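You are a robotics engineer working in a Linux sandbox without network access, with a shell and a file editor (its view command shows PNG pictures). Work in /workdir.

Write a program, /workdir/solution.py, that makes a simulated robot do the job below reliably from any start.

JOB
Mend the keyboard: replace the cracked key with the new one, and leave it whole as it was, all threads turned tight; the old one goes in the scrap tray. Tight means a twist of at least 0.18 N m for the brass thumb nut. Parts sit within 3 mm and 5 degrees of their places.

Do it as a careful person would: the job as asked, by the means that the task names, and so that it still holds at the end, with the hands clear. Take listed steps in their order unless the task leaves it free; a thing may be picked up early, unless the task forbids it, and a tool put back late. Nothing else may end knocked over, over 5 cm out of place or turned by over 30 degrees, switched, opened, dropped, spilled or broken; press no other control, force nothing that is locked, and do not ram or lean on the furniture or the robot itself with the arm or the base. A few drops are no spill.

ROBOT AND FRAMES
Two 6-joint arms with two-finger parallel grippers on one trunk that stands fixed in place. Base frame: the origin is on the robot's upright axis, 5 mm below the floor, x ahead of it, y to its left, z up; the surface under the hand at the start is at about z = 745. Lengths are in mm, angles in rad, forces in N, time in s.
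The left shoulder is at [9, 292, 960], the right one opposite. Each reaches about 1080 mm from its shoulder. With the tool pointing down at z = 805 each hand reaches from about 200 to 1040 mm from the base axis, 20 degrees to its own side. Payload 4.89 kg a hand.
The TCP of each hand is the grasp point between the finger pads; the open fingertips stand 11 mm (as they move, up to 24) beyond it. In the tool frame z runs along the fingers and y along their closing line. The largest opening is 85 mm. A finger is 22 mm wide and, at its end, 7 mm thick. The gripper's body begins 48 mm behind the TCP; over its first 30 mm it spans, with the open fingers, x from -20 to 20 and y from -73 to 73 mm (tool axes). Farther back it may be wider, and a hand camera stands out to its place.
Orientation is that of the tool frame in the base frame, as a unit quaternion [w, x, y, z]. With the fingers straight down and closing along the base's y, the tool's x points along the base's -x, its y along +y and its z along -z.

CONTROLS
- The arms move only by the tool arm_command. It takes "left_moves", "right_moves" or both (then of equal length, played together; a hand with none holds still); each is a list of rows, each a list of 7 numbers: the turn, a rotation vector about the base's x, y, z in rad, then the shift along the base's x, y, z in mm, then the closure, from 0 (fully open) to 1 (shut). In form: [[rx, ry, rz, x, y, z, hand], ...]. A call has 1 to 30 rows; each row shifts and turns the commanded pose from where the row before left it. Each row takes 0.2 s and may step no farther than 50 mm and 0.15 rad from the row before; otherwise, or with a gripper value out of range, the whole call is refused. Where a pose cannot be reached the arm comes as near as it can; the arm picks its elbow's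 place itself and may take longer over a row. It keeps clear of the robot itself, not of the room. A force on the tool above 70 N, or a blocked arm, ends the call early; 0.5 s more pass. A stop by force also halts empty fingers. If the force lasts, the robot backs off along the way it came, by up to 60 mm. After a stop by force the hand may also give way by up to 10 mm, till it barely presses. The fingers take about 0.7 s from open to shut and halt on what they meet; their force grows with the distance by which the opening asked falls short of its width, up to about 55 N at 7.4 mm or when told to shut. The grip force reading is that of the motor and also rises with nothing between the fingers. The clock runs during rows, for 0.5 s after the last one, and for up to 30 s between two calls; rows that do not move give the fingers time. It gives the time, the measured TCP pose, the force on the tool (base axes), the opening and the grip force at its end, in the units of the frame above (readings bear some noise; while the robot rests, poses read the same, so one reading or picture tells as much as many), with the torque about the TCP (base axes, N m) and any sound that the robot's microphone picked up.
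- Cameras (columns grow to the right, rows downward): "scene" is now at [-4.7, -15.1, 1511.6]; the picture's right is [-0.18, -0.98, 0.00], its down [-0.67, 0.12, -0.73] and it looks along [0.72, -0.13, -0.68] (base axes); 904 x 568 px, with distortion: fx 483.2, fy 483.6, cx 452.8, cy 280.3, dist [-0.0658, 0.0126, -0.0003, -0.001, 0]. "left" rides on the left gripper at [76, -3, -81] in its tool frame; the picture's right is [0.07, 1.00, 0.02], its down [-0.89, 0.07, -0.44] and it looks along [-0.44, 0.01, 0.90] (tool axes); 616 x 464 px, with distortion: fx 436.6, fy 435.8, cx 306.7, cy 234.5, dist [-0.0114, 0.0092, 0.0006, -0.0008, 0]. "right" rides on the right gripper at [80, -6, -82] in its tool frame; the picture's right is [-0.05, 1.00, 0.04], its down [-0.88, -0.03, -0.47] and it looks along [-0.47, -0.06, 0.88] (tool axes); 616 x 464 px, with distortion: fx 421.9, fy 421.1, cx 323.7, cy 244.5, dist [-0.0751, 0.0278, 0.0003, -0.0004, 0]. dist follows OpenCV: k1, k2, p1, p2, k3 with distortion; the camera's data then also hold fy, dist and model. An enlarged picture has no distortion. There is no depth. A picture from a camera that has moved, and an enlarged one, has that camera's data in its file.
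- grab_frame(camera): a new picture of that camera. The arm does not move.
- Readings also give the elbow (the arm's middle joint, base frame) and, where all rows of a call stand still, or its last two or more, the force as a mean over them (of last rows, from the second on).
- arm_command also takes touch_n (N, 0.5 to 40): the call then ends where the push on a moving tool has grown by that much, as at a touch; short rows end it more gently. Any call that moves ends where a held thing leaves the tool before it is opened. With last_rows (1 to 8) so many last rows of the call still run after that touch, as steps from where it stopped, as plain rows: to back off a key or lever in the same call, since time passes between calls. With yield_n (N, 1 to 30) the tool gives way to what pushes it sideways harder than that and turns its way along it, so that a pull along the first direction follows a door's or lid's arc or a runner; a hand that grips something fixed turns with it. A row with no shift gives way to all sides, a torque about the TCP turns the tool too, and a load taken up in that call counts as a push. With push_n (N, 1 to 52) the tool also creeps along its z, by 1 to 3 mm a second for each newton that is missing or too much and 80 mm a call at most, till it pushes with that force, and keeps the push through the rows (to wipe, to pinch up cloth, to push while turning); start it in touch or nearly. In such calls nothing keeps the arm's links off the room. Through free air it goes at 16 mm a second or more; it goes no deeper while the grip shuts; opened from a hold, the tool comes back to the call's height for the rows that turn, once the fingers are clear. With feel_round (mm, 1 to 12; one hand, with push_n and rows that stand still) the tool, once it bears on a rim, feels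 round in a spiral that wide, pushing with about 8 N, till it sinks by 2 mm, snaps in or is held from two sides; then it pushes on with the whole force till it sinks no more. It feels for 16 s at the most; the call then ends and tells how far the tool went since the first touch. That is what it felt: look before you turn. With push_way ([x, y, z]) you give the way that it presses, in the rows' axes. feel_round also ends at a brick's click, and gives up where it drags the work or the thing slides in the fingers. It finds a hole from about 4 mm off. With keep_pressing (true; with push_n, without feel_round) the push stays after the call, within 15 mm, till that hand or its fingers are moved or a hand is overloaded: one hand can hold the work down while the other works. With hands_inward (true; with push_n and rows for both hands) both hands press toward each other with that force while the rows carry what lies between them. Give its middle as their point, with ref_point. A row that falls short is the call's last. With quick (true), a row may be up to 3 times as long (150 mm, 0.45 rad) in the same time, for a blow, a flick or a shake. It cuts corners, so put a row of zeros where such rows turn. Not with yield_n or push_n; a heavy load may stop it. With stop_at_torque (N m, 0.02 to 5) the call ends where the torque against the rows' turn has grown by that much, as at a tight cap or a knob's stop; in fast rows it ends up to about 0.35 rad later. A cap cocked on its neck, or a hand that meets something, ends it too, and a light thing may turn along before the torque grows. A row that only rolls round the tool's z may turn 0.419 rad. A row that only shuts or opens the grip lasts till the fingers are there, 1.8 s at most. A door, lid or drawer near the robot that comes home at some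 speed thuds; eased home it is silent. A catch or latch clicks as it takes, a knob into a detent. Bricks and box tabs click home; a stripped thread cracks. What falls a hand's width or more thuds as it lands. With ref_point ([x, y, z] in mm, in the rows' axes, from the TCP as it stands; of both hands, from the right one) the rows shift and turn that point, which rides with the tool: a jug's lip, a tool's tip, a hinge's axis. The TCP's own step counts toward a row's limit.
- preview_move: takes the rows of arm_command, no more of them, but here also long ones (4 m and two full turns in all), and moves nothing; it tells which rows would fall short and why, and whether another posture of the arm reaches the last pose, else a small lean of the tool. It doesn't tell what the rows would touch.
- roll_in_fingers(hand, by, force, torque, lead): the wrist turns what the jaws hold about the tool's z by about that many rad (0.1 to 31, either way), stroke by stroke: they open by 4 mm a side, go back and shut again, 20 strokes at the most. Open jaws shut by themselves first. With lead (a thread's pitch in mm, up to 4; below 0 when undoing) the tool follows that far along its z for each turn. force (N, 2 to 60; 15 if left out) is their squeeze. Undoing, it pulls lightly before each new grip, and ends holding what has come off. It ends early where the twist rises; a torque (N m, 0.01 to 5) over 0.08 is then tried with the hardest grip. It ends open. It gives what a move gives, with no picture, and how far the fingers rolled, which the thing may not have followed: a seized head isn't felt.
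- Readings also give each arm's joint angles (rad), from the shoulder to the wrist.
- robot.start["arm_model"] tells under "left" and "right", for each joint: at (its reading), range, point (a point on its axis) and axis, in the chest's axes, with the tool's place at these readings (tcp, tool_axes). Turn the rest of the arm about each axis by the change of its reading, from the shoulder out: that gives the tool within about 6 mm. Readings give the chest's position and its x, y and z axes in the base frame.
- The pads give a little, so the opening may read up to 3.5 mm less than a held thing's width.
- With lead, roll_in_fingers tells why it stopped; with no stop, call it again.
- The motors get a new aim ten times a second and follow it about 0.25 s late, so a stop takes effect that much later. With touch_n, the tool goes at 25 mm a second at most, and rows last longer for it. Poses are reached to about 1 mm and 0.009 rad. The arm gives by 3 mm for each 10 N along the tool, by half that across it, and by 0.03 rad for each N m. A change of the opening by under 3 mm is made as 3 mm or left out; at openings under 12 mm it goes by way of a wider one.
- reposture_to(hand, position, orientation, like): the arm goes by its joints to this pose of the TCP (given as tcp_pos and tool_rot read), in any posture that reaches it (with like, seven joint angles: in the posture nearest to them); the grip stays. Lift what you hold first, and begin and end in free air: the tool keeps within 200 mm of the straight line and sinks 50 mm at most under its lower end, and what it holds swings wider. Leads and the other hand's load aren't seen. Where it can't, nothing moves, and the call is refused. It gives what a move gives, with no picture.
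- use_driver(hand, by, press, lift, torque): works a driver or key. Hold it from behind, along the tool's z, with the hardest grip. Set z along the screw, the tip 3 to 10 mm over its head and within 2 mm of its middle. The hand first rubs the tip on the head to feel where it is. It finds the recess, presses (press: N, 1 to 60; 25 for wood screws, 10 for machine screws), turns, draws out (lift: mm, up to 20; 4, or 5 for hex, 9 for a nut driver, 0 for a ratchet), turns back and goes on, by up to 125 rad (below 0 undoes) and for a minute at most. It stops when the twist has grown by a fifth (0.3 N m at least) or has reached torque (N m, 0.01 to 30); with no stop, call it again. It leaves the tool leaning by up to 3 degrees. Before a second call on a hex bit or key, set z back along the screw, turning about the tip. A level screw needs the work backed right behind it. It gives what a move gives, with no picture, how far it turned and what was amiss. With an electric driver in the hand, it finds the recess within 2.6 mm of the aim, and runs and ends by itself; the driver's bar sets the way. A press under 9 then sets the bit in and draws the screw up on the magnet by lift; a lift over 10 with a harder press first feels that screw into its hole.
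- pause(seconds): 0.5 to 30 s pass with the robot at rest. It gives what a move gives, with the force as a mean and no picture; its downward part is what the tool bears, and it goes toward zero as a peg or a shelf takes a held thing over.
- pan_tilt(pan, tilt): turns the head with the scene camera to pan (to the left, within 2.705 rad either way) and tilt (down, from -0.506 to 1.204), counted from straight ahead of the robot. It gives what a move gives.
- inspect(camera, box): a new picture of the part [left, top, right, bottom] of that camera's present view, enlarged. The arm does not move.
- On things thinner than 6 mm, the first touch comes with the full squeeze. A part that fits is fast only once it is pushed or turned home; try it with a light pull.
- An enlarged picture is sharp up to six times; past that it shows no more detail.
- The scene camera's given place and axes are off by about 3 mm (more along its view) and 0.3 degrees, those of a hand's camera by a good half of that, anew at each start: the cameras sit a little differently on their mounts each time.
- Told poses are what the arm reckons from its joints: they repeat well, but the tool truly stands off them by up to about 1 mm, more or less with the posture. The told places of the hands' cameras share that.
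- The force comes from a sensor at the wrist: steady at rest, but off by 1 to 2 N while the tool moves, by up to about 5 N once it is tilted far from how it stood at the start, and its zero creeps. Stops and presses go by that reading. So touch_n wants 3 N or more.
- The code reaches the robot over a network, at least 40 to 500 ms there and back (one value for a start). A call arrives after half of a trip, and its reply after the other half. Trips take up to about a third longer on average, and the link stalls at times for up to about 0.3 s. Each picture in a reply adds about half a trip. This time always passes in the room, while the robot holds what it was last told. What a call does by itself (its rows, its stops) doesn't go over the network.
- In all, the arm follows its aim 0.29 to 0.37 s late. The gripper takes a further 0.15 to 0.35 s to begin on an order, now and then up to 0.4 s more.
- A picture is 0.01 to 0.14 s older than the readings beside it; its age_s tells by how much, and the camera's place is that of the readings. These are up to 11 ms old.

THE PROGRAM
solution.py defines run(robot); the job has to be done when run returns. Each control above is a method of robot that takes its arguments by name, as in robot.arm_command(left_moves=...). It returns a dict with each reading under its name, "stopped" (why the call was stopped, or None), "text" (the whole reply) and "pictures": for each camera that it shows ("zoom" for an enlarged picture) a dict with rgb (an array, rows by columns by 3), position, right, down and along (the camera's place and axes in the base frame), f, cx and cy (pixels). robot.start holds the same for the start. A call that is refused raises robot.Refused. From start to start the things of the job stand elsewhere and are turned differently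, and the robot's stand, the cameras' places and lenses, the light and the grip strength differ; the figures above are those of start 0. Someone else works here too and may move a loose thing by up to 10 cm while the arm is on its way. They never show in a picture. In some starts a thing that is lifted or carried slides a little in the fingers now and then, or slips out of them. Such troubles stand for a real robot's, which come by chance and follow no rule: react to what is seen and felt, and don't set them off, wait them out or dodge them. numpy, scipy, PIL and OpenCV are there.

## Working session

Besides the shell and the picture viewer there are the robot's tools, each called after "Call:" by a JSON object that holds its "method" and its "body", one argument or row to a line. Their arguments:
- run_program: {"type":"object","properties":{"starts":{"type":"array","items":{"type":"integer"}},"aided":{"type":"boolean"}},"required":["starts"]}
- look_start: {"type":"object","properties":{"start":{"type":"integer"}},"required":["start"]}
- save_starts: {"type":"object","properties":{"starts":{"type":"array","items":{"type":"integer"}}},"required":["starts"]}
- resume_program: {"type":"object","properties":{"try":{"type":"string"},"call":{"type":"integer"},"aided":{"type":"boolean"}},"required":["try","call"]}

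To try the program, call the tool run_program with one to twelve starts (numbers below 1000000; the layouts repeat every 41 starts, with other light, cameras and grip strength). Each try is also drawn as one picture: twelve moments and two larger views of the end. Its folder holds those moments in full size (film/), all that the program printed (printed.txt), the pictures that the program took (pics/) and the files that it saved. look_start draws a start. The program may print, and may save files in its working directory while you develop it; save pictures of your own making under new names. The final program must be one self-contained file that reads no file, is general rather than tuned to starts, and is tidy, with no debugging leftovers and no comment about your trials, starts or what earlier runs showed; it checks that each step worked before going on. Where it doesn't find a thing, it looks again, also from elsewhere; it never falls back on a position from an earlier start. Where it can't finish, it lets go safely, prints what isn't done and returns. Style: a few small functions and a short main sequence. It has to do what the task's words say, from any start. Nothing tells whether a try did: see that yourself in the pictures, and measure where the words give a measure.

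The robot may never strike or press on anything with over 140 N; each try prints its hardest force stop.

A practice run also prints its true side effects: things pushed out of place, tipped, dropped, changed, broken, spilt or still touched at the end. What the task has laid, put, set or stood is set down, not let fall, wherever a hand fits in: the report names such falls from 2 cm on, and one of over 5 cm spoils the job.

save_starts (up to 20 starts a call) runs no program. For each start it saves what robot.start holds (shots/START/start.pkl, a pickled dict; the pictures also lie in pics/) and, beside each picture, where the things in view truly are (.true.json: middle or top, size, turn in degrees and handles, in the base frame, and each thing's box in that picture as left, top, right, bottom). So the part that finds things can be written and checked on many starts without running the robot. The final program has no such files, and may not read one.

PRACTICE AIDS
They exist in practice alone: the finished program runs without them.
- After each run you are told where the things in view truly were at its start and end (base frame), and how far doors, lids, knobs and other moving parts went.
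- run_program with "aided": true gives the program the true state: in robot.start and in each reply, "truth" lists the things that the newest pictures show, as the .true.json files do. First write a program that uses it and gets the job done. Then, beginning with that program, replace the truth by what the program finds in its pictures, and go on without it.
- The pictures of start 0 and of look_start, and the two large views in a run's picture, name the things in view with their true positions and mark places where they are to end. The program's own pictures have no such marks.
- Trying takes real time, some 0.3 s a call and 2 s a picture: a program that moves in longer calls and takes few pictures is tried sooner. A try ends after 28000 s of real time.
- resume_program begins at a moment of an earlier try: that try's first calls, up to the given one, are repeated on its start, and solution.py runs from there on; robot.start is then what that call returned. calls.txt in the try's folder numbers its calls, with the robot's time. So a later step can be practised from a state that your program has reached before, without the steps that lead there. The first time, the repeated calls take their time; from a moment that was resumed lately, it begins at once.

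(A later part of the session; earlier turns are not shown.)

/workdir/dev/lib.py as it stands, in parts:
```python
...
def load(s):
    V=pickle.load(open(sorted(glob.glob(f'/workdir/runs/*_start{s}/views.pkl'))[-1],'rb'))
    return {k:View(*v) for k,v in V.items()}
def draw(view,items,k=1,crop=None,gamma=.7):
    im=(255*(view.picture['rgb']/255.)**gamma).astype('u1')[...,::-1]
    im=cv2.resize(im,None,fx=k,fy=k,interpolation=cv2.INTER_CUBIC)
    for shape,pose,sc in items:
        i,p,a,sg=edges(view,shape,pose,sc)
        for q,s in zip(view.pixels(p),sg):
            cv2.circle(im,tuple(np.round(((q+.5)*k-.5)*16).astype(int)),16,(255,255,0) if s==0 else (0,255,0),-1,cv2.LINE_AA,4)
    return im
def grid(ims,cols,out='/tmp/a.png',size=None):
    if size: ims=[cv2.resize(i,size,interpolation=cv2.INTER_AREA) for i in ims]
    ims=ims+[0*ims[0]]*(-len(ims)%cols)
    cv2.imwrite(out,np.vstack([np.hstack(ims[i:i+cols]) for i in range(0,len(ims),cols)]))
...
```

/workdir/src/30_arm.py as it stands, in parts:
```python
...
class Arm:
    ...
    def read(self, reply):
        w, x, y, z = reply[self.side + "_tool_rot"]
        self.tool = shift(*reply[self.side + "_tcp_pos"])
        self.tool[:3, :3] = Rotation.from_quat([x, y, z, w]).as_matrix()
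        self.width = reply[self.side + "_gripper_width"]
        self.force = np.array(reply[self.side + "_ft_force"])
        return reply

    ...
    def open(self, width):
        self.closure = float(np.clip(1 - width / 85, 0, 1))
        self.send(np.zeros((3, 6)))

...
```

View /tmp/a.png

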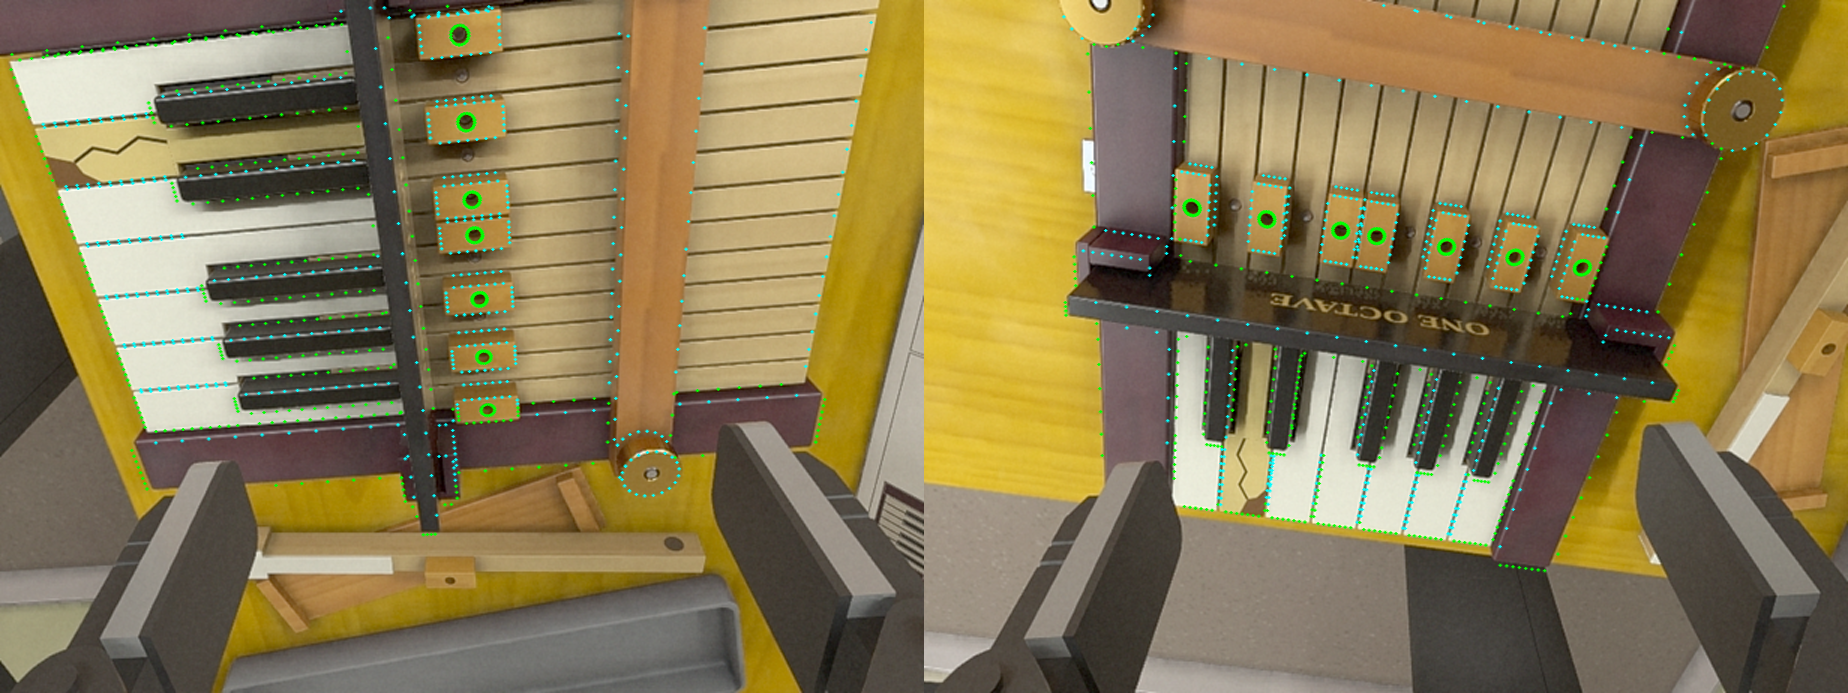

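```bash
cd /workdir; ls; ls src dev runs; wc -l src/* dev/*.py; cat src/00_head.py src/10_shapes.py
```

```text
dev
pics
runs
shots
solution.py
src
start0
dev:
base.py
collect.py
lib.py
mont.py
vis.py

runs:
002_start5
003_start5
004_start5
005_start5
006_start5
007_start5
008_start11
008_start16
008_start2
008_start4
008_start7
008_start9

src:
00_head.py
10_shapes.py
20_see.py
25_fit.py
30_arm.py
   65 src/00_head.py
  106 src/10_shapes.py
   64 src/20_see.py
   76 src/25_fit.py
   90 src/30_arm.py
   72 dev/base.py
   30 dev/collect.py
   51 dev/lib.py
   18 dev/mont.py
   46 dev/vis.py
  618 total
"""Replace the cracked D key of the one-octave keyboard.

The name board, the thumb nuts and the stop rail come off and wait on the table, the
cracked key goes to the scrap tray, the new key onto its pins, and all goes back on.
Things are found by matching the edges of simple solid models to the pictures.
Poses are 4 x 4 matrices in the base frame; lengths are in mm, angles in rad.
"""
from functools import cache
from itertools import product

import cv2
import numpy as np
from numpy.linalg import inv, norm
from scipy.spatial.transform import Rotation

PI = np.pi
UP = np.array([0.0, 0.0, 1.0])


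class Trouble(Exception):
    """A step did not work."""


# ---------------------------------------------------------------- poses

def shift(x=0.0, y=0.0, z=0.0):
    pose = np.eye(4)
    pose[:3, 3] = x, y, z
    return pose


def turn(x=0.0, y=0.0, z=0.0):
    pose = np.eye(4)
    pose[:3, :3] = cv2.Rodrigues(np.array([x, y, z], float))[0]
    return pose


def place(pose):
    return pose[:3, 3]


def heading(pose):
    return np.arctan2(pose[1, 0], pose[0, 0])


def carry(pose, points):
    return np.asarray(points) @ pose[:3, :3].T + place(pose)


def step_between(a, b):
    """The turn and the shift, in base axes, that lead from pose a to pose b."""
    return np.r_[Rotation.from_matrix(b[:3, :3] @ a[:3, :3].T).as_rotvec(), place(b) - place(a)]


def unit(vectors):
    return vectors / (norm(vectors, axis=-1, keepdims=True) + 1e-12)


def wrap(angle):
    return (angle + PI) % (2 * PI) - PI


DOWN = turn(y=PI)


# ---------------------------------------------------------------- shapes

BLACK, CASE, BROWN, GREY, WOOD, WHITE = -2.0, -1.5, -0.2, 0.0, 0.4, 1.5   # rough lightness


def box(x0, x1, y0, y1, z0, z1, tone):
    return np.array([[x0, y0], [x1, y0], [x1, y1], [x0, y1]], float), z0, z1, tone


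def bar(x, half, y0, y1, z0, z1, tone):
    return box(x - half, x + half, y0, y1, z0, z1, tone)


def disc(x, y, radius, z0, z1, tone):
    angles = np.arange(20) * PI / 10
    return np.c_[x + radius * np.cos(angles), y + radius * np.sin(angles)], z0, z1, tone


def hole(x, y, radius, z=0):
    return disc(x, y, radius, z - 0.5, z + 0.02, BLACK)


class Shape:
    """A union of upright convex prisms (outline, foot, top, tone), with points along their level edges."""

    def __init__(self, prisms, spacing=4):
        self.prisms, self.solids, rows = prisms, [], []
        for outline, z0, z1, tone in prisms:
            sides = np.roll(outline, -1, axis=0) - outline
            normals = unit(np.c_[sides[:, 1], -sides[:, 0], 0 * sides[:, 0]])
            offsets = np.r_[(normals[:, :2] * outline).sum(1), z1, -z0]
            self.solids.append((np.vstack([normals, UP, -UP]), offsets, tone))
            for (corner, side), z in product(zip(outline, sides), (z0, z1)):
                count = 1 if len(outline) > 4 else int(np.ceil(8 * np.sqrt(norm(side)) / spacing))
                rows += [[*(corner + side * (k + 1) / (count + 1)), z, *unit(side), 0] for k in range(count)]
        self.points, self.tangents = np.hsplit(np.array(rows), 2)
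        self.corners = np.array(list(product(*zip(self.points.min(0), self.points.max(0)))))

    def cast(self, eye, points, up=UP):
        """For rays from the eye through the points: the first hit (1 at the point) and its lightness."""
        rays = points - eye
        depth, light = np.full(len(rays), np.inf), np.full(len(rays), np.nan)
        for normals, offsets, tone in self.solids:
            slope = normals @ rays.T + 1e-9
            crossing = (offsets - normals @ eye)[:, None] / slope
            entries = np.where(slope < 0, crossing, 0)
            entry = entries.max(0)
            hit = (entry < np.where(slope > 0, crossing, np.inf).min(0)) & (entry < depth)
            depth[hit] = entry[hit]
            light[hit] = tone + 0.3 * ((normals @ up)[entries.argmax(0)[hit]] - 1)
        return depth, light

    def distance(self, points):
        """About how far each of the points is outside the shape."""
        return np.min([(points @ normals.T - offsets).max(1) for normals, offsets, _ in self.solids], axis=0)


def moved(shape, pose):
    return [(carry(pose, np.c_[outline, 0 * outline[:, 0]])[:, :2], z0 + pose[2, 3], z1 + pose[2, 3], tone)
            for outline, z0, z1, tone in shape.prisms]


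def fingertip(width):
    """How far the fingertips stand beyond the TCP at this opening."""
    return np.sqrt(57 ** 2 - (width / 2 - 5) ** 2) - 32.6


@cache
def fingers(width):
    tip, half = fingertip(width), width / 2
    links = [(12, half - 0.5, half + 8, 0, 40), (14, half, half + 20, 33, 46), (20, half - 2, half + 33, 45, 68),
             (20, 0, half / 2 + 48, 68, 90), (38, 0, 68, 90, 130)]
    return Shape([box(-x, x, *sorted([side * y0, side * y1]), tip - back, tip - front, BLACK)
                  for (x, y0, y1, front, back), side in product(links, (-1, 1))], spacing=12)


# Parts at their nominal size: x runs along the part, the origin is on its top.
KEY = Shape([box(-112, 140, -6.4, 6.4, -30, -12, WOOD), box(-112, -34, -6.4, 6.4, -13.5, -11.9, WHITE),
             box(-160, -112, -11.1, 11.1, -30, -12, WOOD), box(-160, -112, -11.1, 11.1, -13.5, -11.9, WHITE),
             box(-13, 13, -6.4, 6.4, -12, 0, BROWN), hole(0, 0, 3)])
RAIL = Shape([box(-112.5, 112.5, -12, 12, -12, 0, BROWN), hole(-99.6, 0, 3.7), hole(99.6, 0, 3.7)])
BOARD = Shape([box(-106.5, 106.5, -4, 4, -45, 0, BLACK)])
NUT = Shape([disc(0, 0, 12, -14, 0, BROWN), hole(0, 0, 3.4)])
TRAY = Shape([box(-170, 170, -45, 45, -30, -27, GREY), box(-170, 170, -45, -42, -30, 0, GREY), box(-170, 170, 42, 45, -30, 0, GREY),
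              box(-170, -167, -45, 45, -30, 0, GREY), box(167, 170, -45, 45, -30, 0, GREY)])

# The keyboard's frame: x from C to B, y to the back, the origin in the middle of the stop rail.
KEY_SEAT = shift(-46.9, -65.5, 0) @ turn(z=PI / 2)
RAIL_SEAT = shift(0, 0, 6)
BOARD_SEAT = shift(0, -93.6, 39)
NUT_SEATS = shift(-99.6, 0, 20), shift(99.6, 0, 20)
TABLE_LEVEL = -59.8
NATURALS = -74.8, -46.9, -19.0, -5.2, 21.7, 48.4, 75.0
SHARPS = -60.8, -32.7, 8.35, 35.05, 61.7
BODY = Shape([bar(x, 15, -232, 82, -50, -6, CASE) for x in (-98.6, 98.6)]
             + [bar(x, 13.5, -105, -82, -6, 16, CASE) for x in (-99, 99)]
             + [disc(x, 0, 3, -6, 19.5, GREY) for x in (-99.6, 99.6)]
             + [bar(23.45 * k, 11.1, -225.5, -177.5, -30, -12, WHITE) for k in range(-3, 4)]
             + [bar(0, 81.4, -177.5, -99.5, -30, -12, WHITE), bar(0, 81.4, -99.5, 74.5, -30, -12, WOOD)]
             + [bar(x, 5, -174, -101, -12, 1, BLACK) for x in SHARPS]
             + [bar(x, 6.2, -78.5, -52.5, -12, 0, BROWN) for x in NATURALS]
             + [hole(x, -65.5, 3) for x in NATURALS], spacing=6)
KEYBOARD = Shape(BODY.prisms + moved(RAIL, RAIL_SEAT) + moved(BOARD, BOARD_SEAT)
                 + [moved(NUT, seat)[0] for seat in NUT_SEATS], spacing=6)
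```

```bash
cd /workdir; cat src/20_see.py src/25_fit.py src/30_arm.py
```

```text
# ---------------------------------------------------------------- seeing

def camera_pose(picture):
    pose = shift(*picture["position"])
    pose[:3, :3] = np.transpose([picture["right"], picture["down"], picture["along"]])
    return pose


def project(picture, eye, points):
    local = carry(inv(eye), points)
    return local[..., :2] / np.maximum(local[..., 2:], 1) * picture["f"] + [picture["cx"], picture["cy"]]


def sample(image, pixels):
    return cv2.remap(image, pixels.astype(np.float32), None, cv2.INTER_LINEAR, borderMode=cv2.BORDER_REPLICATE)


class View:
    """An undistorted picture in log colour, with the poses of its camera and of the hand that bore it."""

    def __init__(self, picture, eye, tool=None, width=0):
        self.picture, self.eye, self.tool, self.width = picture, eye, tool, width
        self.image = np.log(cv2.GaussianBlur(picture["rgb"].astype(np.float32), (0, 0), 0.8) + 30)

    def pixels(self, points):
        return project(self.picture, self.eye, points)

    def shows(self, points):
        """Which of the points lie in the picture and are not behind the fingers."""
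        pixels = self.pixels(points)
        seen = np.all((pixels > 3) & (pixels < np.array(self.image.shape[1::-1]) - 4), axis=1)
        if self.tool is not None:
            back = inv(self.tool)
            seen &= fingers(round(self.width)).cast(place(back @ self.eye), carry(back, points))[0] > 1
        return seen


class Camera:
    """The scene camera or a hand's; `error` is what its told pose is off by."""

    def __init__(self, robot, name, arm=None):
        self.robot, self.name, self.arm = robot, name, arm
        self.lens = robot.start["pictures"][name]
        self.mount = inv(arm.tool if arm else np.eye(4)) @ camera_pose(self.lens)
        self.error = np.eye(4)

    def look(self, points=None):
        """A picture of the whole view, or one enlarged around the points."""
        size = np.array(self.lens["rgb"].shape[1::-1])
        low, high = 0 * size, size
        if points is not None:
            eye = self.arm.tool @ self.mount if self.arm else self.mount
            pixels = np.clip(project(self.lens, eye, points), 0, size)
            half = size / 2 * np.clip(max((np.ptp(pixels, axis=0) + 30) / size), 0.2, 1)
            middle = np.clip((pixels.min(0) + pixels.max(0)) / 2, half, size - half)
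            low, high = middle - half, middle + half
        box = [int(round(x)) for x in (*low, *high)]
        picture = self.robot.inspect(camera=self.name, box=box)["pictures"]["zoom"]
        told = camera_pose(picture)
        if self.arm:
            return View(picture, told @ self.error, told @ inv(self.mount), self.arm.width)
        return View(picture, told @ self.error)


def edges(view, shape, pose, scale, framed=True):
    """The shape's edge points that the view shows: indices, base points, sideways steps and signs of contrast."""
    eye = carry(inv(pose), place(view.eye)) / scale
    rays = shape.points - eye
    length = norm(rays, axis=1)
    aside = unit(np.cross(rays, shape.tangents)) * length[:, None] / view.picture["f"]
    probes = np.vstack([shape.points + k * aside for k in (0, -1, 1)])
    (depth, _, _), (_, before, after) = (x.reshape(3, -1) for x in shape.cast(eye, probes, pose[2, :3]))
    contrast = np.nan_to_num(after) - np.nan_to_num(before)
    points = carry(pose, scale * shape.points)
    seen = (depth > 1 - 0.6 / length) & ((abs(contrast) > 0.1) | (np.isnan(before) != np.isnan(after)))
    index = np.flatnonzero(seen & view.shows(points) if framed else seen)
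    signs = np.sign(contrast) * (abs(contrast) > 0.95)
    return index, points[index], scale * aside[index] @ pose[:3, :3].T, signs[index]


def match(view, shape, pose, scale, reach):
    """The picture's edges within reach (mm) of the shape's: indices, pixels, normals, mm a pixel and strengths."""
    index, points, aside, signs = edges(view, shape, pose, scale)
    if not len(index):
        return index, np.zeros((0, 2)), np.zeros((0, 2)), np.zeros(0), np.zeros(0)
    pixels = view.pixels(points)
    along = unit(view.pixels(points + shape.tangents[index] @ pose[:3, :3].T) - pixels)
    normals = along[:, ::-1] * [-1, 1]
    normals *= np.sign(((view.pixels(points + aside) - pixels) * normals).sum(1))[:, None]
    grain = carry(inv(view.eye), points)[:, 2] / view.picture["f"]
    span = np.maximum(reach / grain, 2.0)
    steps = np.arange(-int(2 * span.max()) - 2, int(2 * span.max()) + 3) / 2
    line = pixels[:, None] + steps[:, None] * normals[:, None]
    profile = np.mean([sample(view.image, line + k * along[:, None]) for k in (-1, 0, 1)], axis=0)
    slope = profile[:, 2:] - profile[:, :-2]
    strength = norm(slope, axis=2) * (slope.sum(2) * signs[:, None] >= 0)
    peak = (strength[:, 1:-1] >= strength[:, :-2]) & (strength[:, 1:-1] > strength[:, 2:])
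    merit = peak * np.sqrt(strength[:, 1:-1]) * np.maximum(1 - (steps[2:-2] / span[:, None]) ** 2, 0)
    best, rows = merit.argmax(1), np.arange(len(index))
    a, b, c = (strength[rows, best + k] for k in range(3))
    offset = steps[best + 2] + np.clip((c - a) / (4 * np.maximum(2 * b - a - c, 1e-6)), -0.25, 0.25)
    return index, pixels + offset[:, None] * normals, normals, grain, (merit.max(1) > 0) * b ** 2 / (b ** 2 + 0.04 ** 2)


def nudge(values):
    return shift(*values[:3]) @ turn(*values[3:6])


def fit(views, shape, pose, scale, freedom, reaches=(6, 4, 2.5, 1.5, 1, 1)):
    """Refine a pose. `freedom` gives the expected size of each unknown: shift and turn in the shape's
    axes, then optionally its scale and the shift and turn of the camera (which corrects the views).
    Returns the pose, the scale and the share of the edges that agree with the pictures."""
    freedom = np.r_[freedom, np.zeros(13 - len(freedom))]
    basis, total = np.diag(freedom)[freedom > 0], 0
    for reach in reaches:
        found = [match(view, shape, pose, scale, reach) for view in views]

        def misses(change):
            return np.concatenate([
                ((project(view.picture, view.eye @ nudge(change[7:]),
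                          carry(pose @ nudge(change), scale * (1 + change[6]) * shape.points[index]))
                  - pixels) * normals).sum(1) for view, (index, pixels, normals, _, _) in zip(views, found)])

        grain, trust = (np.concatenate([x[k] for x in found]) for k in (3, 4))
        if len(trust) < 8:
            return pose, scale, 0.0
        start = left = misses(np.zeros(13))
        slopes = np.transpose([(misses(0.01 * row) - start) / 0.01 for row in basis])
        for slack in (1.0, 0.5, 0.25, 0.25):
            width = np.maximum(slack * reach / grain, 0.5)
            weighted = slopes.T * trust / (1 + (left / width) ** 2) ** 2
            step = -np.linalg.solve(weighted @ slopes + np.eye(len(basis)), weighted @ start + total)
            left = start + slopes @ step
        change, total = step @ basis, total + step
        pose, scale = pose @ nudge(change), scale * (1 + change[6])
        for view in views:
            view.eye = view.eye @ nudge(change[7:])
    return pose, scale, float(np.mean(trust * np.exp(-(left / np.maximum(0.7 / grain, 1.0)) ** 2)))


# ---------------------------------------------------------------- arms

def lean_and_yaw(tool):
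    """A tool's orientation as a lean away from straight down and a yaw about its own axis."""
    axis = np.cross(tool[:3, 2], UP)
    lean = unit(axis) * np.arccos(np.clip(-tool[2, 2], -1, 1))
    return lean, heading(turn(*-lean) @ tool @ DOWN)


def tool_at(point, yaw, lean=(0, 0, 0)):
    return shift(*point) @ turn(*lean) @ turn(z=yaw) @ DOWN


class Arm:
    """One arm with its gripper and its camera."""

    def __init__(self, robot, side):
        self.robot, self.side = robot, side
        self.base = np.add(robot.start["chest position"], robot.start["arm_model"][side]["point"][0])
        self.rest = tool_at(self.base + [370, 50 * np.sign(self.base[1]), 240], 0)
        self.read(robot.start)
        self.aim, self.closure = self.tool, 0.0
        self.camera = Camera(robot, side, self)

    def read(self, reply):
        w, x, y, z = reply[self.side + "_tool_rot"]
        self.tool = shift(*reply[self.side + "_tcp_pos"])
        self.tool[:3, :3] = Rotation.from_quat([x, y, z, w]).as_matrix()
        self.width = reply[self.side + "_gripper_width"]
        self.force = np.array(reply[self.side + "_ft_force"])
        return reply

    def send(self, steps, **options):
        """Play the steps; tell why they were stopped, if they were."""
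        rows = [[*map(float, step), self.closure] for step in steps]
        for first in range(0, len(rows), 30):
            reply = self.robot.arm_command(**{self.side + "_moves": rows[first:first + 30]}, **options)
            if self.read(reply)["stopped"]:
                self.aim = self.tool
                return reply["stopped"]
        return None

    def open(self, width):
        self.closure = float(np.clip(1 - width / 85, 0, 1))
        self.send(np.zeros((3, 6)))

    def bearing(self, tool):
        """The direction in which the arm points from its base to hold the tool so."""
        wrist = carry(tool, [0, 0, -242]) - self.base
        return np.arctan2(wrist[1], wrist[0]) + np.sign(self.base[1]) * np.arcsin(134 / max(norm(wrist[:2]), 134))

    def roll(self, tool):
        return wrap(lean_and_yaw(tool)[1] - self.bearing(tool))

    def links(self, tool):
        """Centres of 45 mm balls that cover the arm's underside; None if the pose is out of reach."""
        ahead = turn(z=self.bearing(tool))[:3, 0]
        inward = np.cross(ahead, UP) * np.sign(self.base[1])
        hand = carry(tool, [0, 0, -242])
        knee = hand - 100 * unit(np.cross(tool[:3, 2], np.cross(UP, ahead)))
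        wrist = knee - 134 * inward
        span = wrist - self.base
        if not 250 < norm(span) < 803 or abs(self.roll(tool)) > 2.75:
            return None
        along = (425 ** 2 - 392 ** 2 + span @ span) / (2 * norm(span))
        raised = np.cross(unit(span), np.cross(UP, ahead))
        elbow = self.base + along * unit(span) + np.sqrt(425 ** 2 - along ** 2) * raised - 15 * UP
        bones = [(self.base + 138 * inward - 15 * UP, elbow + 138 * inward), (elbow, wrist),
                 (wrist, knee), (knee, hand), (hand, carry(tool, [0, 0, -20])), (hand, carry(tool, [75, 0, -95]))]
        return np.vstack([np.linspace(a, b, 9) for a, b in bones])

    def path(self, a, b, stride=40):
        """Poses from a to b on a straight line, turning the way round that the wrist allows."""
        leans = lean_and_yaw(a)[0], lean_and_yaw(b)[0]
        yaws = self.bearing(a) + self.roll(a), self.bearing(b) + self.roll(b)
        angle = abs(yaws[1] - yaws[0]) + norm(leans[1] - leans[0])
        count = 2 + int(max(norm(place(b) - place(a)) / stride, angle / 0.14))
        return [tool_at(*state) for state in
                zip(np.linspace(place(a), place(b), count), np.linspace(*yaws, count), np.linspace(*leans, count))]

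    def follow(self, poses, **options):
        stopped = self.send(map(step_between, poses, poses[1:]), **options)
        missed = step_between(self.tool, poses[-1])
        self.aim = self.tool if stopped or norm(missed[3:]) > 4 or norm(missed[:3]) > 0.04 else poses[-1]
        return stopped

    def move(self, goal, stride=40, **options):
        return self.follow(self.path(self.aim, goal, stride), **options)
```

```bash
cd /workdir; cat dev/lib.py dev/vis.py dev/collect.py dev/mont.py
```

```text
import sys,glob,pickle,time,json
sys.path.insert(0,'/workdir/dev')
import vis
for f in sorted(glob.glob('/workdir/src/*.py')): exec(compile(open(f).read(),f,'exec'))
np.set_printoptions(suppress=True,precision=2,linewidth=200)
def tkb(s):
    o,y,sc=vis.true_frame(s); return shift(*o)@turn(z=y),sc
def load(s):
    V=pickle.load(open(sorted(glob.glob(f'/workdir/runs/*_start{s}/views.pkl'))[-1],'rb'))
    return {k:View(*v) for k,v in V.items()}
def draw(view,items,k=1,crop=None,gamma=.7):
    im=(255*(view.picture['rgb']/255.)**gamma).astype('u1')[...,::-1]
    im=cv2.resize(im,None,fx=k,fy=k,interpolation=cv2.INTER_CUBIC)
    for shape,pose,sc in items:
        i,p,a,sg=edges(view,shape,pose,sc)
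        for q,s in zip(view.pixels(p),sg):
            cv2.circle(im,tuple(np.round(((q+.5)*k-.5)*16).astype(int)),16,(255,255,0) if s==0 else (0,255,0),-1,cv2.LINE_AA,4)
    return im
def grid(ims,cols,out='/tmp/a.png',size=None):
    if size: ims=[cv2.resize(i,size,interpolation=cv2.INTER_AREA) for i in ims]
    ims=ims+[0*ims[0]]*(-len(ims)%cols)
    cv2.imwrite(out,np.vstack([np.hstack(ims[i:i+cols]) for i in range(0,len(ims),cols)]))
def edge_report(shape,cases,minn=20,skip=lambda k:False):
    """per edge: outward offset and z offset"""
    lab=[]
    j=0
    for k,(o,z0,z1,t) in enumerate(shape.prisms):
        for e in range(len(o)):
            for zz in (z0,z1):
                d=unit(o[(e+1)%len(o)]-o[e])
                while j<len(shape.points) and shape.points[j,2]==zz and np.allclose(shape.tangents[j,:2],d):
                    lab.append((k,e if len(o)==4 else -1,zz)); j+=1
    A={}
    for v,pose,sc in cases:
        idx,px,n,g,w=match(v,shape,pose,sc,2.0)
        P=shape.points[idx];out=np.cross(shape.tangents[idx],UP)
        f=lambda Q:((v.pixels(carry(pose,sc*Q))-px)*n).sum(1)
        r=f(P);J=np.c_[f(P+out)-r,f(P+UP)-r,f(P+[1,0,0])-r,f(P+[0,1,0])-r]
        for i,a,b,c in zip(idx,J,r,w): A.setdefault(lab[i],[]).append([*a,b,c])
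    res={}
    for k in sorted(A):
        M=np.array(A[k])
        if len(M)<minn or skip(k): continue
        J=M[:,:4] if k[1]<0 else M[:,:2]; x=np.zeros(J.shape[1])
        for wd in (3,2,1,1,.6,.6,.6):
            w=M[:,5]/(1+((M[:,4]+J@x)/wd)**2)**2; x=-np.linalg.solve((J.T*w)@J+.1*np.eye(len(x)),(J.T*w)@M[:,4])
        o=shape.prisms[k[0]][0]
        if k[1]<0: c=o.mean(0); s=f'r{norm(o[0]-c)+x[0]:.2f} c({c[0]+x[2]:.2f},{c[1]+x[3]:.2f})'
        else: s=['y0','x1','y1','x0'][k[1]]+'=%.1f'%[o[0,1]-x[0],o[1,0]+x[0],o[2,1]+x[0],o[0,0]-x[0]][k[1]]
        res.setdefault(k[0],[]).append(f'{s} z{k[2]+x[1]:.1f} q{w.mean():.1f}')
    for k in res: print(k,' | '.join(res[k]))
import numpy as np, cv2, pickle, json
def project(pic, P):
    d = np.asarray(P, float) - pic['position']
    z = d @ pic['along']; x = d @ pic['right'] / z; y = d @ pic['down'] / z
    k1,k2,p1,p2,k3 = pic.get('dist', np.zeros(5))
    r = x*x+y*y; g = 1+r*(k1+r*(k2+r*k3))
    return np.stack([pic['cx']+pic['f']*(x*g+2*p1*x*y+p2*(r+2*x*x)), pic['cy']+pic.get('fy',pic['f'])*(y*g+p1*(r+2*y*y)+2*p2*x*y)],-1)
def ortho(pic, o, a, b, ra, rb, res=0.25, grid=10, gamma=0.7):
    A,B = np.meshgrid(np.arange(ra[0],ra[1],res), np.arange(rb[1],rb[0],-res))
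    P = np.array(o)+A[...,None]*np.array(a)+B[...,None]*np.array(b)
    m = project(pic,P).astype('f4')
    im = cv2.remap(pic['rgb'],m[...,0],m[...,1],cv2.INTER_CUBIC)
    im = (255*(im/255.)**gamma).astype('uint8')[...,::-1].copy()
    if grid:
        for x in range(int(np.ceil(ra[0]/grid))*grid,int(ra[1]),grid):
            cv2.putText(im,str(x),(int((x-ra[0])/res)-8,10),0,0.33,(255,255,0))
            for y in range(int(np.ceil(rb[0]/grid))*grid,int(rb[1]),grid):
                cv2.drawMarker(im,(int(round((x-ra[0])/res)),int(round((rb[1]-y)/res))),(255,200,0),0,4)
        for y in range(int(np.ceil(rb[0]/grid))*grid,int(rb[1]),grid):
            cv2.putText(im,str(y),(0,int((rb[1]-y)/res)+3),0,0.33,(255,255,0))
    return im
def truth(s):
    d={}
    for c in ['scene','left','right']:
        for t in json.load(open(f'/workdir/shots/{s%41}/pics/000_{c}.true.json'))['things']:
            d[t['name']+(str(t['centre'][1]) if 'nut' in t['name'] else '')]=t
    return d
def true_frame(s):
    d=truth(s)
    nom={'c piano key':(-70.3,-75.45),'e piano key':(-23.45,-75.45),'f piano key':(0,-75.45),'g piano key':(23.45,-75.45),'a piano key':(46.85,-75.45),'b piano key':(70.3,-75.45),'key stop rail':(0,0),'name board':(0,-93.6),
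     'c sharp piano key':(-60.8,-49.8),'d sharp piano key':(-32.65,-49.8),'f sharp piano key':(8.35,-49.8),'g sharp piano key':(35.05,-49.8),'a sharp piano key':(61.7,-49.8)}
    y=np.radians(d['key stop rail']['yaw']); o=np.array(d['key stop rail']['centre'])
    A=[];B=[]
    for k,t in d.items():
        if 'nut' in k: A.append(99.6*np.sign((t['centre']-o)@[np.cos(y),np.sin(y),0])+0j)
        elif k in nom: A.append(complex(*nom[k]))
        else: continue
        B.append(complex(*t['centre'][:2]))
    m,c=np.polyfit(A,B,1)
    sc=d['c piano key']['size'][1]/300
    z=np.mean([d['c piano key']['centre'][2]+15*sc,d['c piano key']['foot_top_z'][0]+30*sc,d['c piano key']['foot_top_z'][1],o[2],*(np.array(d['key stop rail']['foot_top_z'])+[6*sc,-6*sc]),d['name board']['foot_top_z'][1]-39*sc])
    return np.array([c.real,c.imag,z]),np.angle(m),sc
def ray(pic,px):
    return pic['along']+(px[0]-pic['cx'])/pic['f']*pic['right']+(px[1]-pic['cy'])/pic.get('fy',pic['f'])*pic['down']
def onz(pic,px,z):
    r=ray(pic,px); return pic['position']+r*(z-pic['position'][2])/r[2]
import pickle
def run(robot):
    tr={t['name']:t for t in robot.start['truth']}
    kb=shift(*tr['key stop rail']['centre'])@turn(z=np.radians(tr['key stop rail']['yaw']))
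    arms=[Arm(robot,s) for s in ('left','right')]
    out={}
    def keep(n,v): out[n]=(v.picture,v.eye,v.tool,v.width)
    for a in arms:
        a.move(shift(z=1200-a.tool[2,3])@a.aim); a.move(a.rest)
    sc=Camera(robot,'scene')
    keep('scene',sc.look()); keep('scene2',sc.look(carry(kb,[[-140,-250,-60],[140,-250,-60],[-140,100,30],[140,100,30]])))
    keep('scene3',sc.look(carry(kb,[[110,-300,-60],[480,-300,-60],[110,200,-60],[480,200,-60]])))
    c=carry(kb,[0,-70,0]); a=min(arms,key=lambda a:norm(a.base-c))
    def view(n,p,yaw,D,lean=0,zoom=None):
        for extra in (0,.15,.3,.45,.6):
          for dy in (0,.25,-.25,.5,-.5):
            out_=unit(np.cross(p-a.base,UP))
            T=tool_at(p,yaw+dy,out_*(lean+extra))@shift(-78+D*np.sin(.36),0,81-D*np.cos(.36))
            if a.links(T) is not None:
                a.move(shift(z=max(0,1080-a.aim[2,3]))@a.aim); a.move(shift(z=max(0,1080-T[2,3]))@T);s=a.move(T)
                if s or norm(place(a.tool)-place(T))>2: print(n,s,place(a.tool)-place(T))
                keep(n,a.camera.look(zoom)); return
        print('no view',n)
    y=heading(kb)
    for i in range(4): view(f'kb{i}',c,y+i*PI/2,250)
    view('kb4',c,y,230,.4); view('kb5',c,y+PI,230,.4); view('kb6',c,y,400)
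    k=np.array(tr['new key']['centre'])
    view('key0',k,y,450);view('key1',k,y+PI,320);view('key2',k,y,300)
    view('tray0',carry(kb,[330,-50,-50]),y,450);view('tray1',carry(kb,[330,-50,-50]),y+PI,450)
    pickle.dump(out,open('views.pkl','wb'))
import sys
from PIL import Image, ImageDraw
import numpy as np
out, cols = sys.argv[1], int(sys.argv[2]); fs = sys.argv[3:]
g=1.0; sc=1.0
while fs and fs[0].startswith('-'):
    a=fs.pop(0)
    if a[1]=='g': g=float(a[2:])
    if a[1]=='s': sc=float(a[2:])
ims=[Image.open(f).convert('RGB') for f in fs]
ims=[i.resize((int(i.width*sc),int(i.height*sc)),Image.LANCZOS) for i in ims]
w=max(i.width for i in ims);h=max(i.height for i in ims)
W=Image.new('RGB',(w*cols,h*((len(ims)+cols-1)//cols)))
for k,i in enumerate(ims):
    i=Image.fromarray((255*(np.array(i)/255.)**g).astype('uint8'))
    ImageDraw.Draw(i).text((3,3),'/'.join(fs[k].split('/')[-3:]).replace('runs/',''),fill=(0,255,255))
    W.paste(i,(w*(k%cols),h*(k//cols)))
W.save(out)
```

```bash
cd /workdir; cat dev/base.py; cat > /tmp/t.py <<'E'
exec(open('/workdir/dev/lib.py').read())
ims=[]
for s in (2,4,16):
    V=load(s)
    for k in ('scene','key0','key2','tray0'):
        ims.append(draw(V[k],[]))
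grid(ims,4,size=(480,340))
E
python3 /tmp/t.py; nproc; free -g
```

```text
import numpy as np, cv2, pickle
from scipy.spatial.transform import Rotation as Rot

def down(yaw, pitch=0.0):
    """tool down; yaw = heading of the tool's -x (camera looks that way)."""
    return Rot.from_euler('z', yaw) * Rot.from_euler('y', pitch) * Rot.from_quat([0, 1, 0, 0])

class Arm:
    def __init__(s, robot, side):
        s.r, s.side = robot, side
        s.take(robot.start)
        s.p, s.R = s.pos.copy(), s.rot
        s.g = 0.0 if s.width>80 else (1.0 if robot.start[side+'_gripper_force']>20 else 1-s.width/85)
    def take(s, d):
        s.last = d
        s.pos = np.array(d[s.side + '_tcp_pos'], float)
        q = d[s.side + '_tool_rot']
        s.rot = Rot.from_quat([q[1], q[2], q[3], q[0]])
        s.width = d[s.side + '_gripper_width']
        s.force = np.array(d[s.side + '_ft_force'])
        s.mom = np.array(d[s.side + '_moment'])
        return d
    def sync(s):
        s.p, s.R = s.pos.copy(), s.rot
    def rows(s, rows, **kw):
        d = s.take(s.r.arm_command(**{s.side + '_moves': [list(map(float, x)) for x in rows]}, **kw))
        print('  ', s.side, 't', d['time'], s.pos, 'F', s.force, 'M', s.mom, 'w', s.width, d[s.side+'_gripper_force'], d['stopped'], {k:d[k] for k in d if 'sound' in k})
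        return d
    def go(s, p=None, R=None, g=None, step=45, turn=0.14, **kw):
        p = s.p if p is None else np.array(p, float)
        R = s.R if R is None else R
        s.g = s.g if g is None else g
        dp, dr = p - s.p, (R * s.R.inv()).as_rotvec()
        n = int(max(1, np.ceil(np.linalg.norm(dp) / step), np.ceil(np.linalg.norm(dr) / turn)))
        row = [*(dr / n), *(dp / n), s.g]
        while n > 0:
            d = s.rows([row] * min(n, 30), **kw)
            n -= 30
            if d['stopped']: break
        s.p, s.R = p, R
        if d['stopped']: s.sync()
        else: print('        err', np.round(s.pos-p,1), np.round((s.rot*R.inv()).as_rotvec(),3))
        return d
    def grip(s, w):
        s.g = float(np.clip(1 - w / 85, 0, 1))
        return s.rows([[0]*6 + [s.g]]*2)

def save(name, d, cam=None):
    for k, p in d['pictures'].items():
        if cam is None or k == cam:
            pickle.dump((p, d.get('truth')), open(f'{name}.pkl', 'wb'))
            cv2.imwrite(f'{name}.png', p['rgb'][..., ::-1])

def things(d):
    t = d['truth']
    if isinstance(t, dict):
        t = t.get('things', t)
    return t
_f = open('log.txt','a')
def print(*a):
    _f.write(' '.join(map(str,a)).replace('the commanded pose now lies on the row\'s line, as far along as the tool got','').replace('the force on the tool changed by as much as was asked','touch')+'\n'); _f.flush()
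def full(robot, name, side='left', box=(0,0,616,464)):
    save(name, robot.inspect(camera=side, box=list(box)))
def tr(robot, *names):
    d = robot.grab_frame(camera='scene')
    for t in d['truth']:
        if any(n in t['name'] for n in names): print('     TRUE', t['name'], t['centre'], t['yaw'], t['tilt'], t['foot_top_z'])
def short(d):
    print({k:v for k,v in d.items() if k not in ('text','truth','pictures') and not k.startswith(('right','chest','head')) and 'joint' not in k and 'elbow' not in k})
y=np.radians(-77.3);sc=308/300;u=np.array([np.cos(y),np.sin(y),0]);v=np.cross([0,0,1],u);z=np.array([0,0,1.])
o=np.array([653.4,98,799.3])
K=lambda a,b,c:o+sc*(a*u+b*v+c*z)
2
               total        used        free      shared  buff/cache   available
Mem:               3           0           3           0           0           3
Swap:              0           0           0
```

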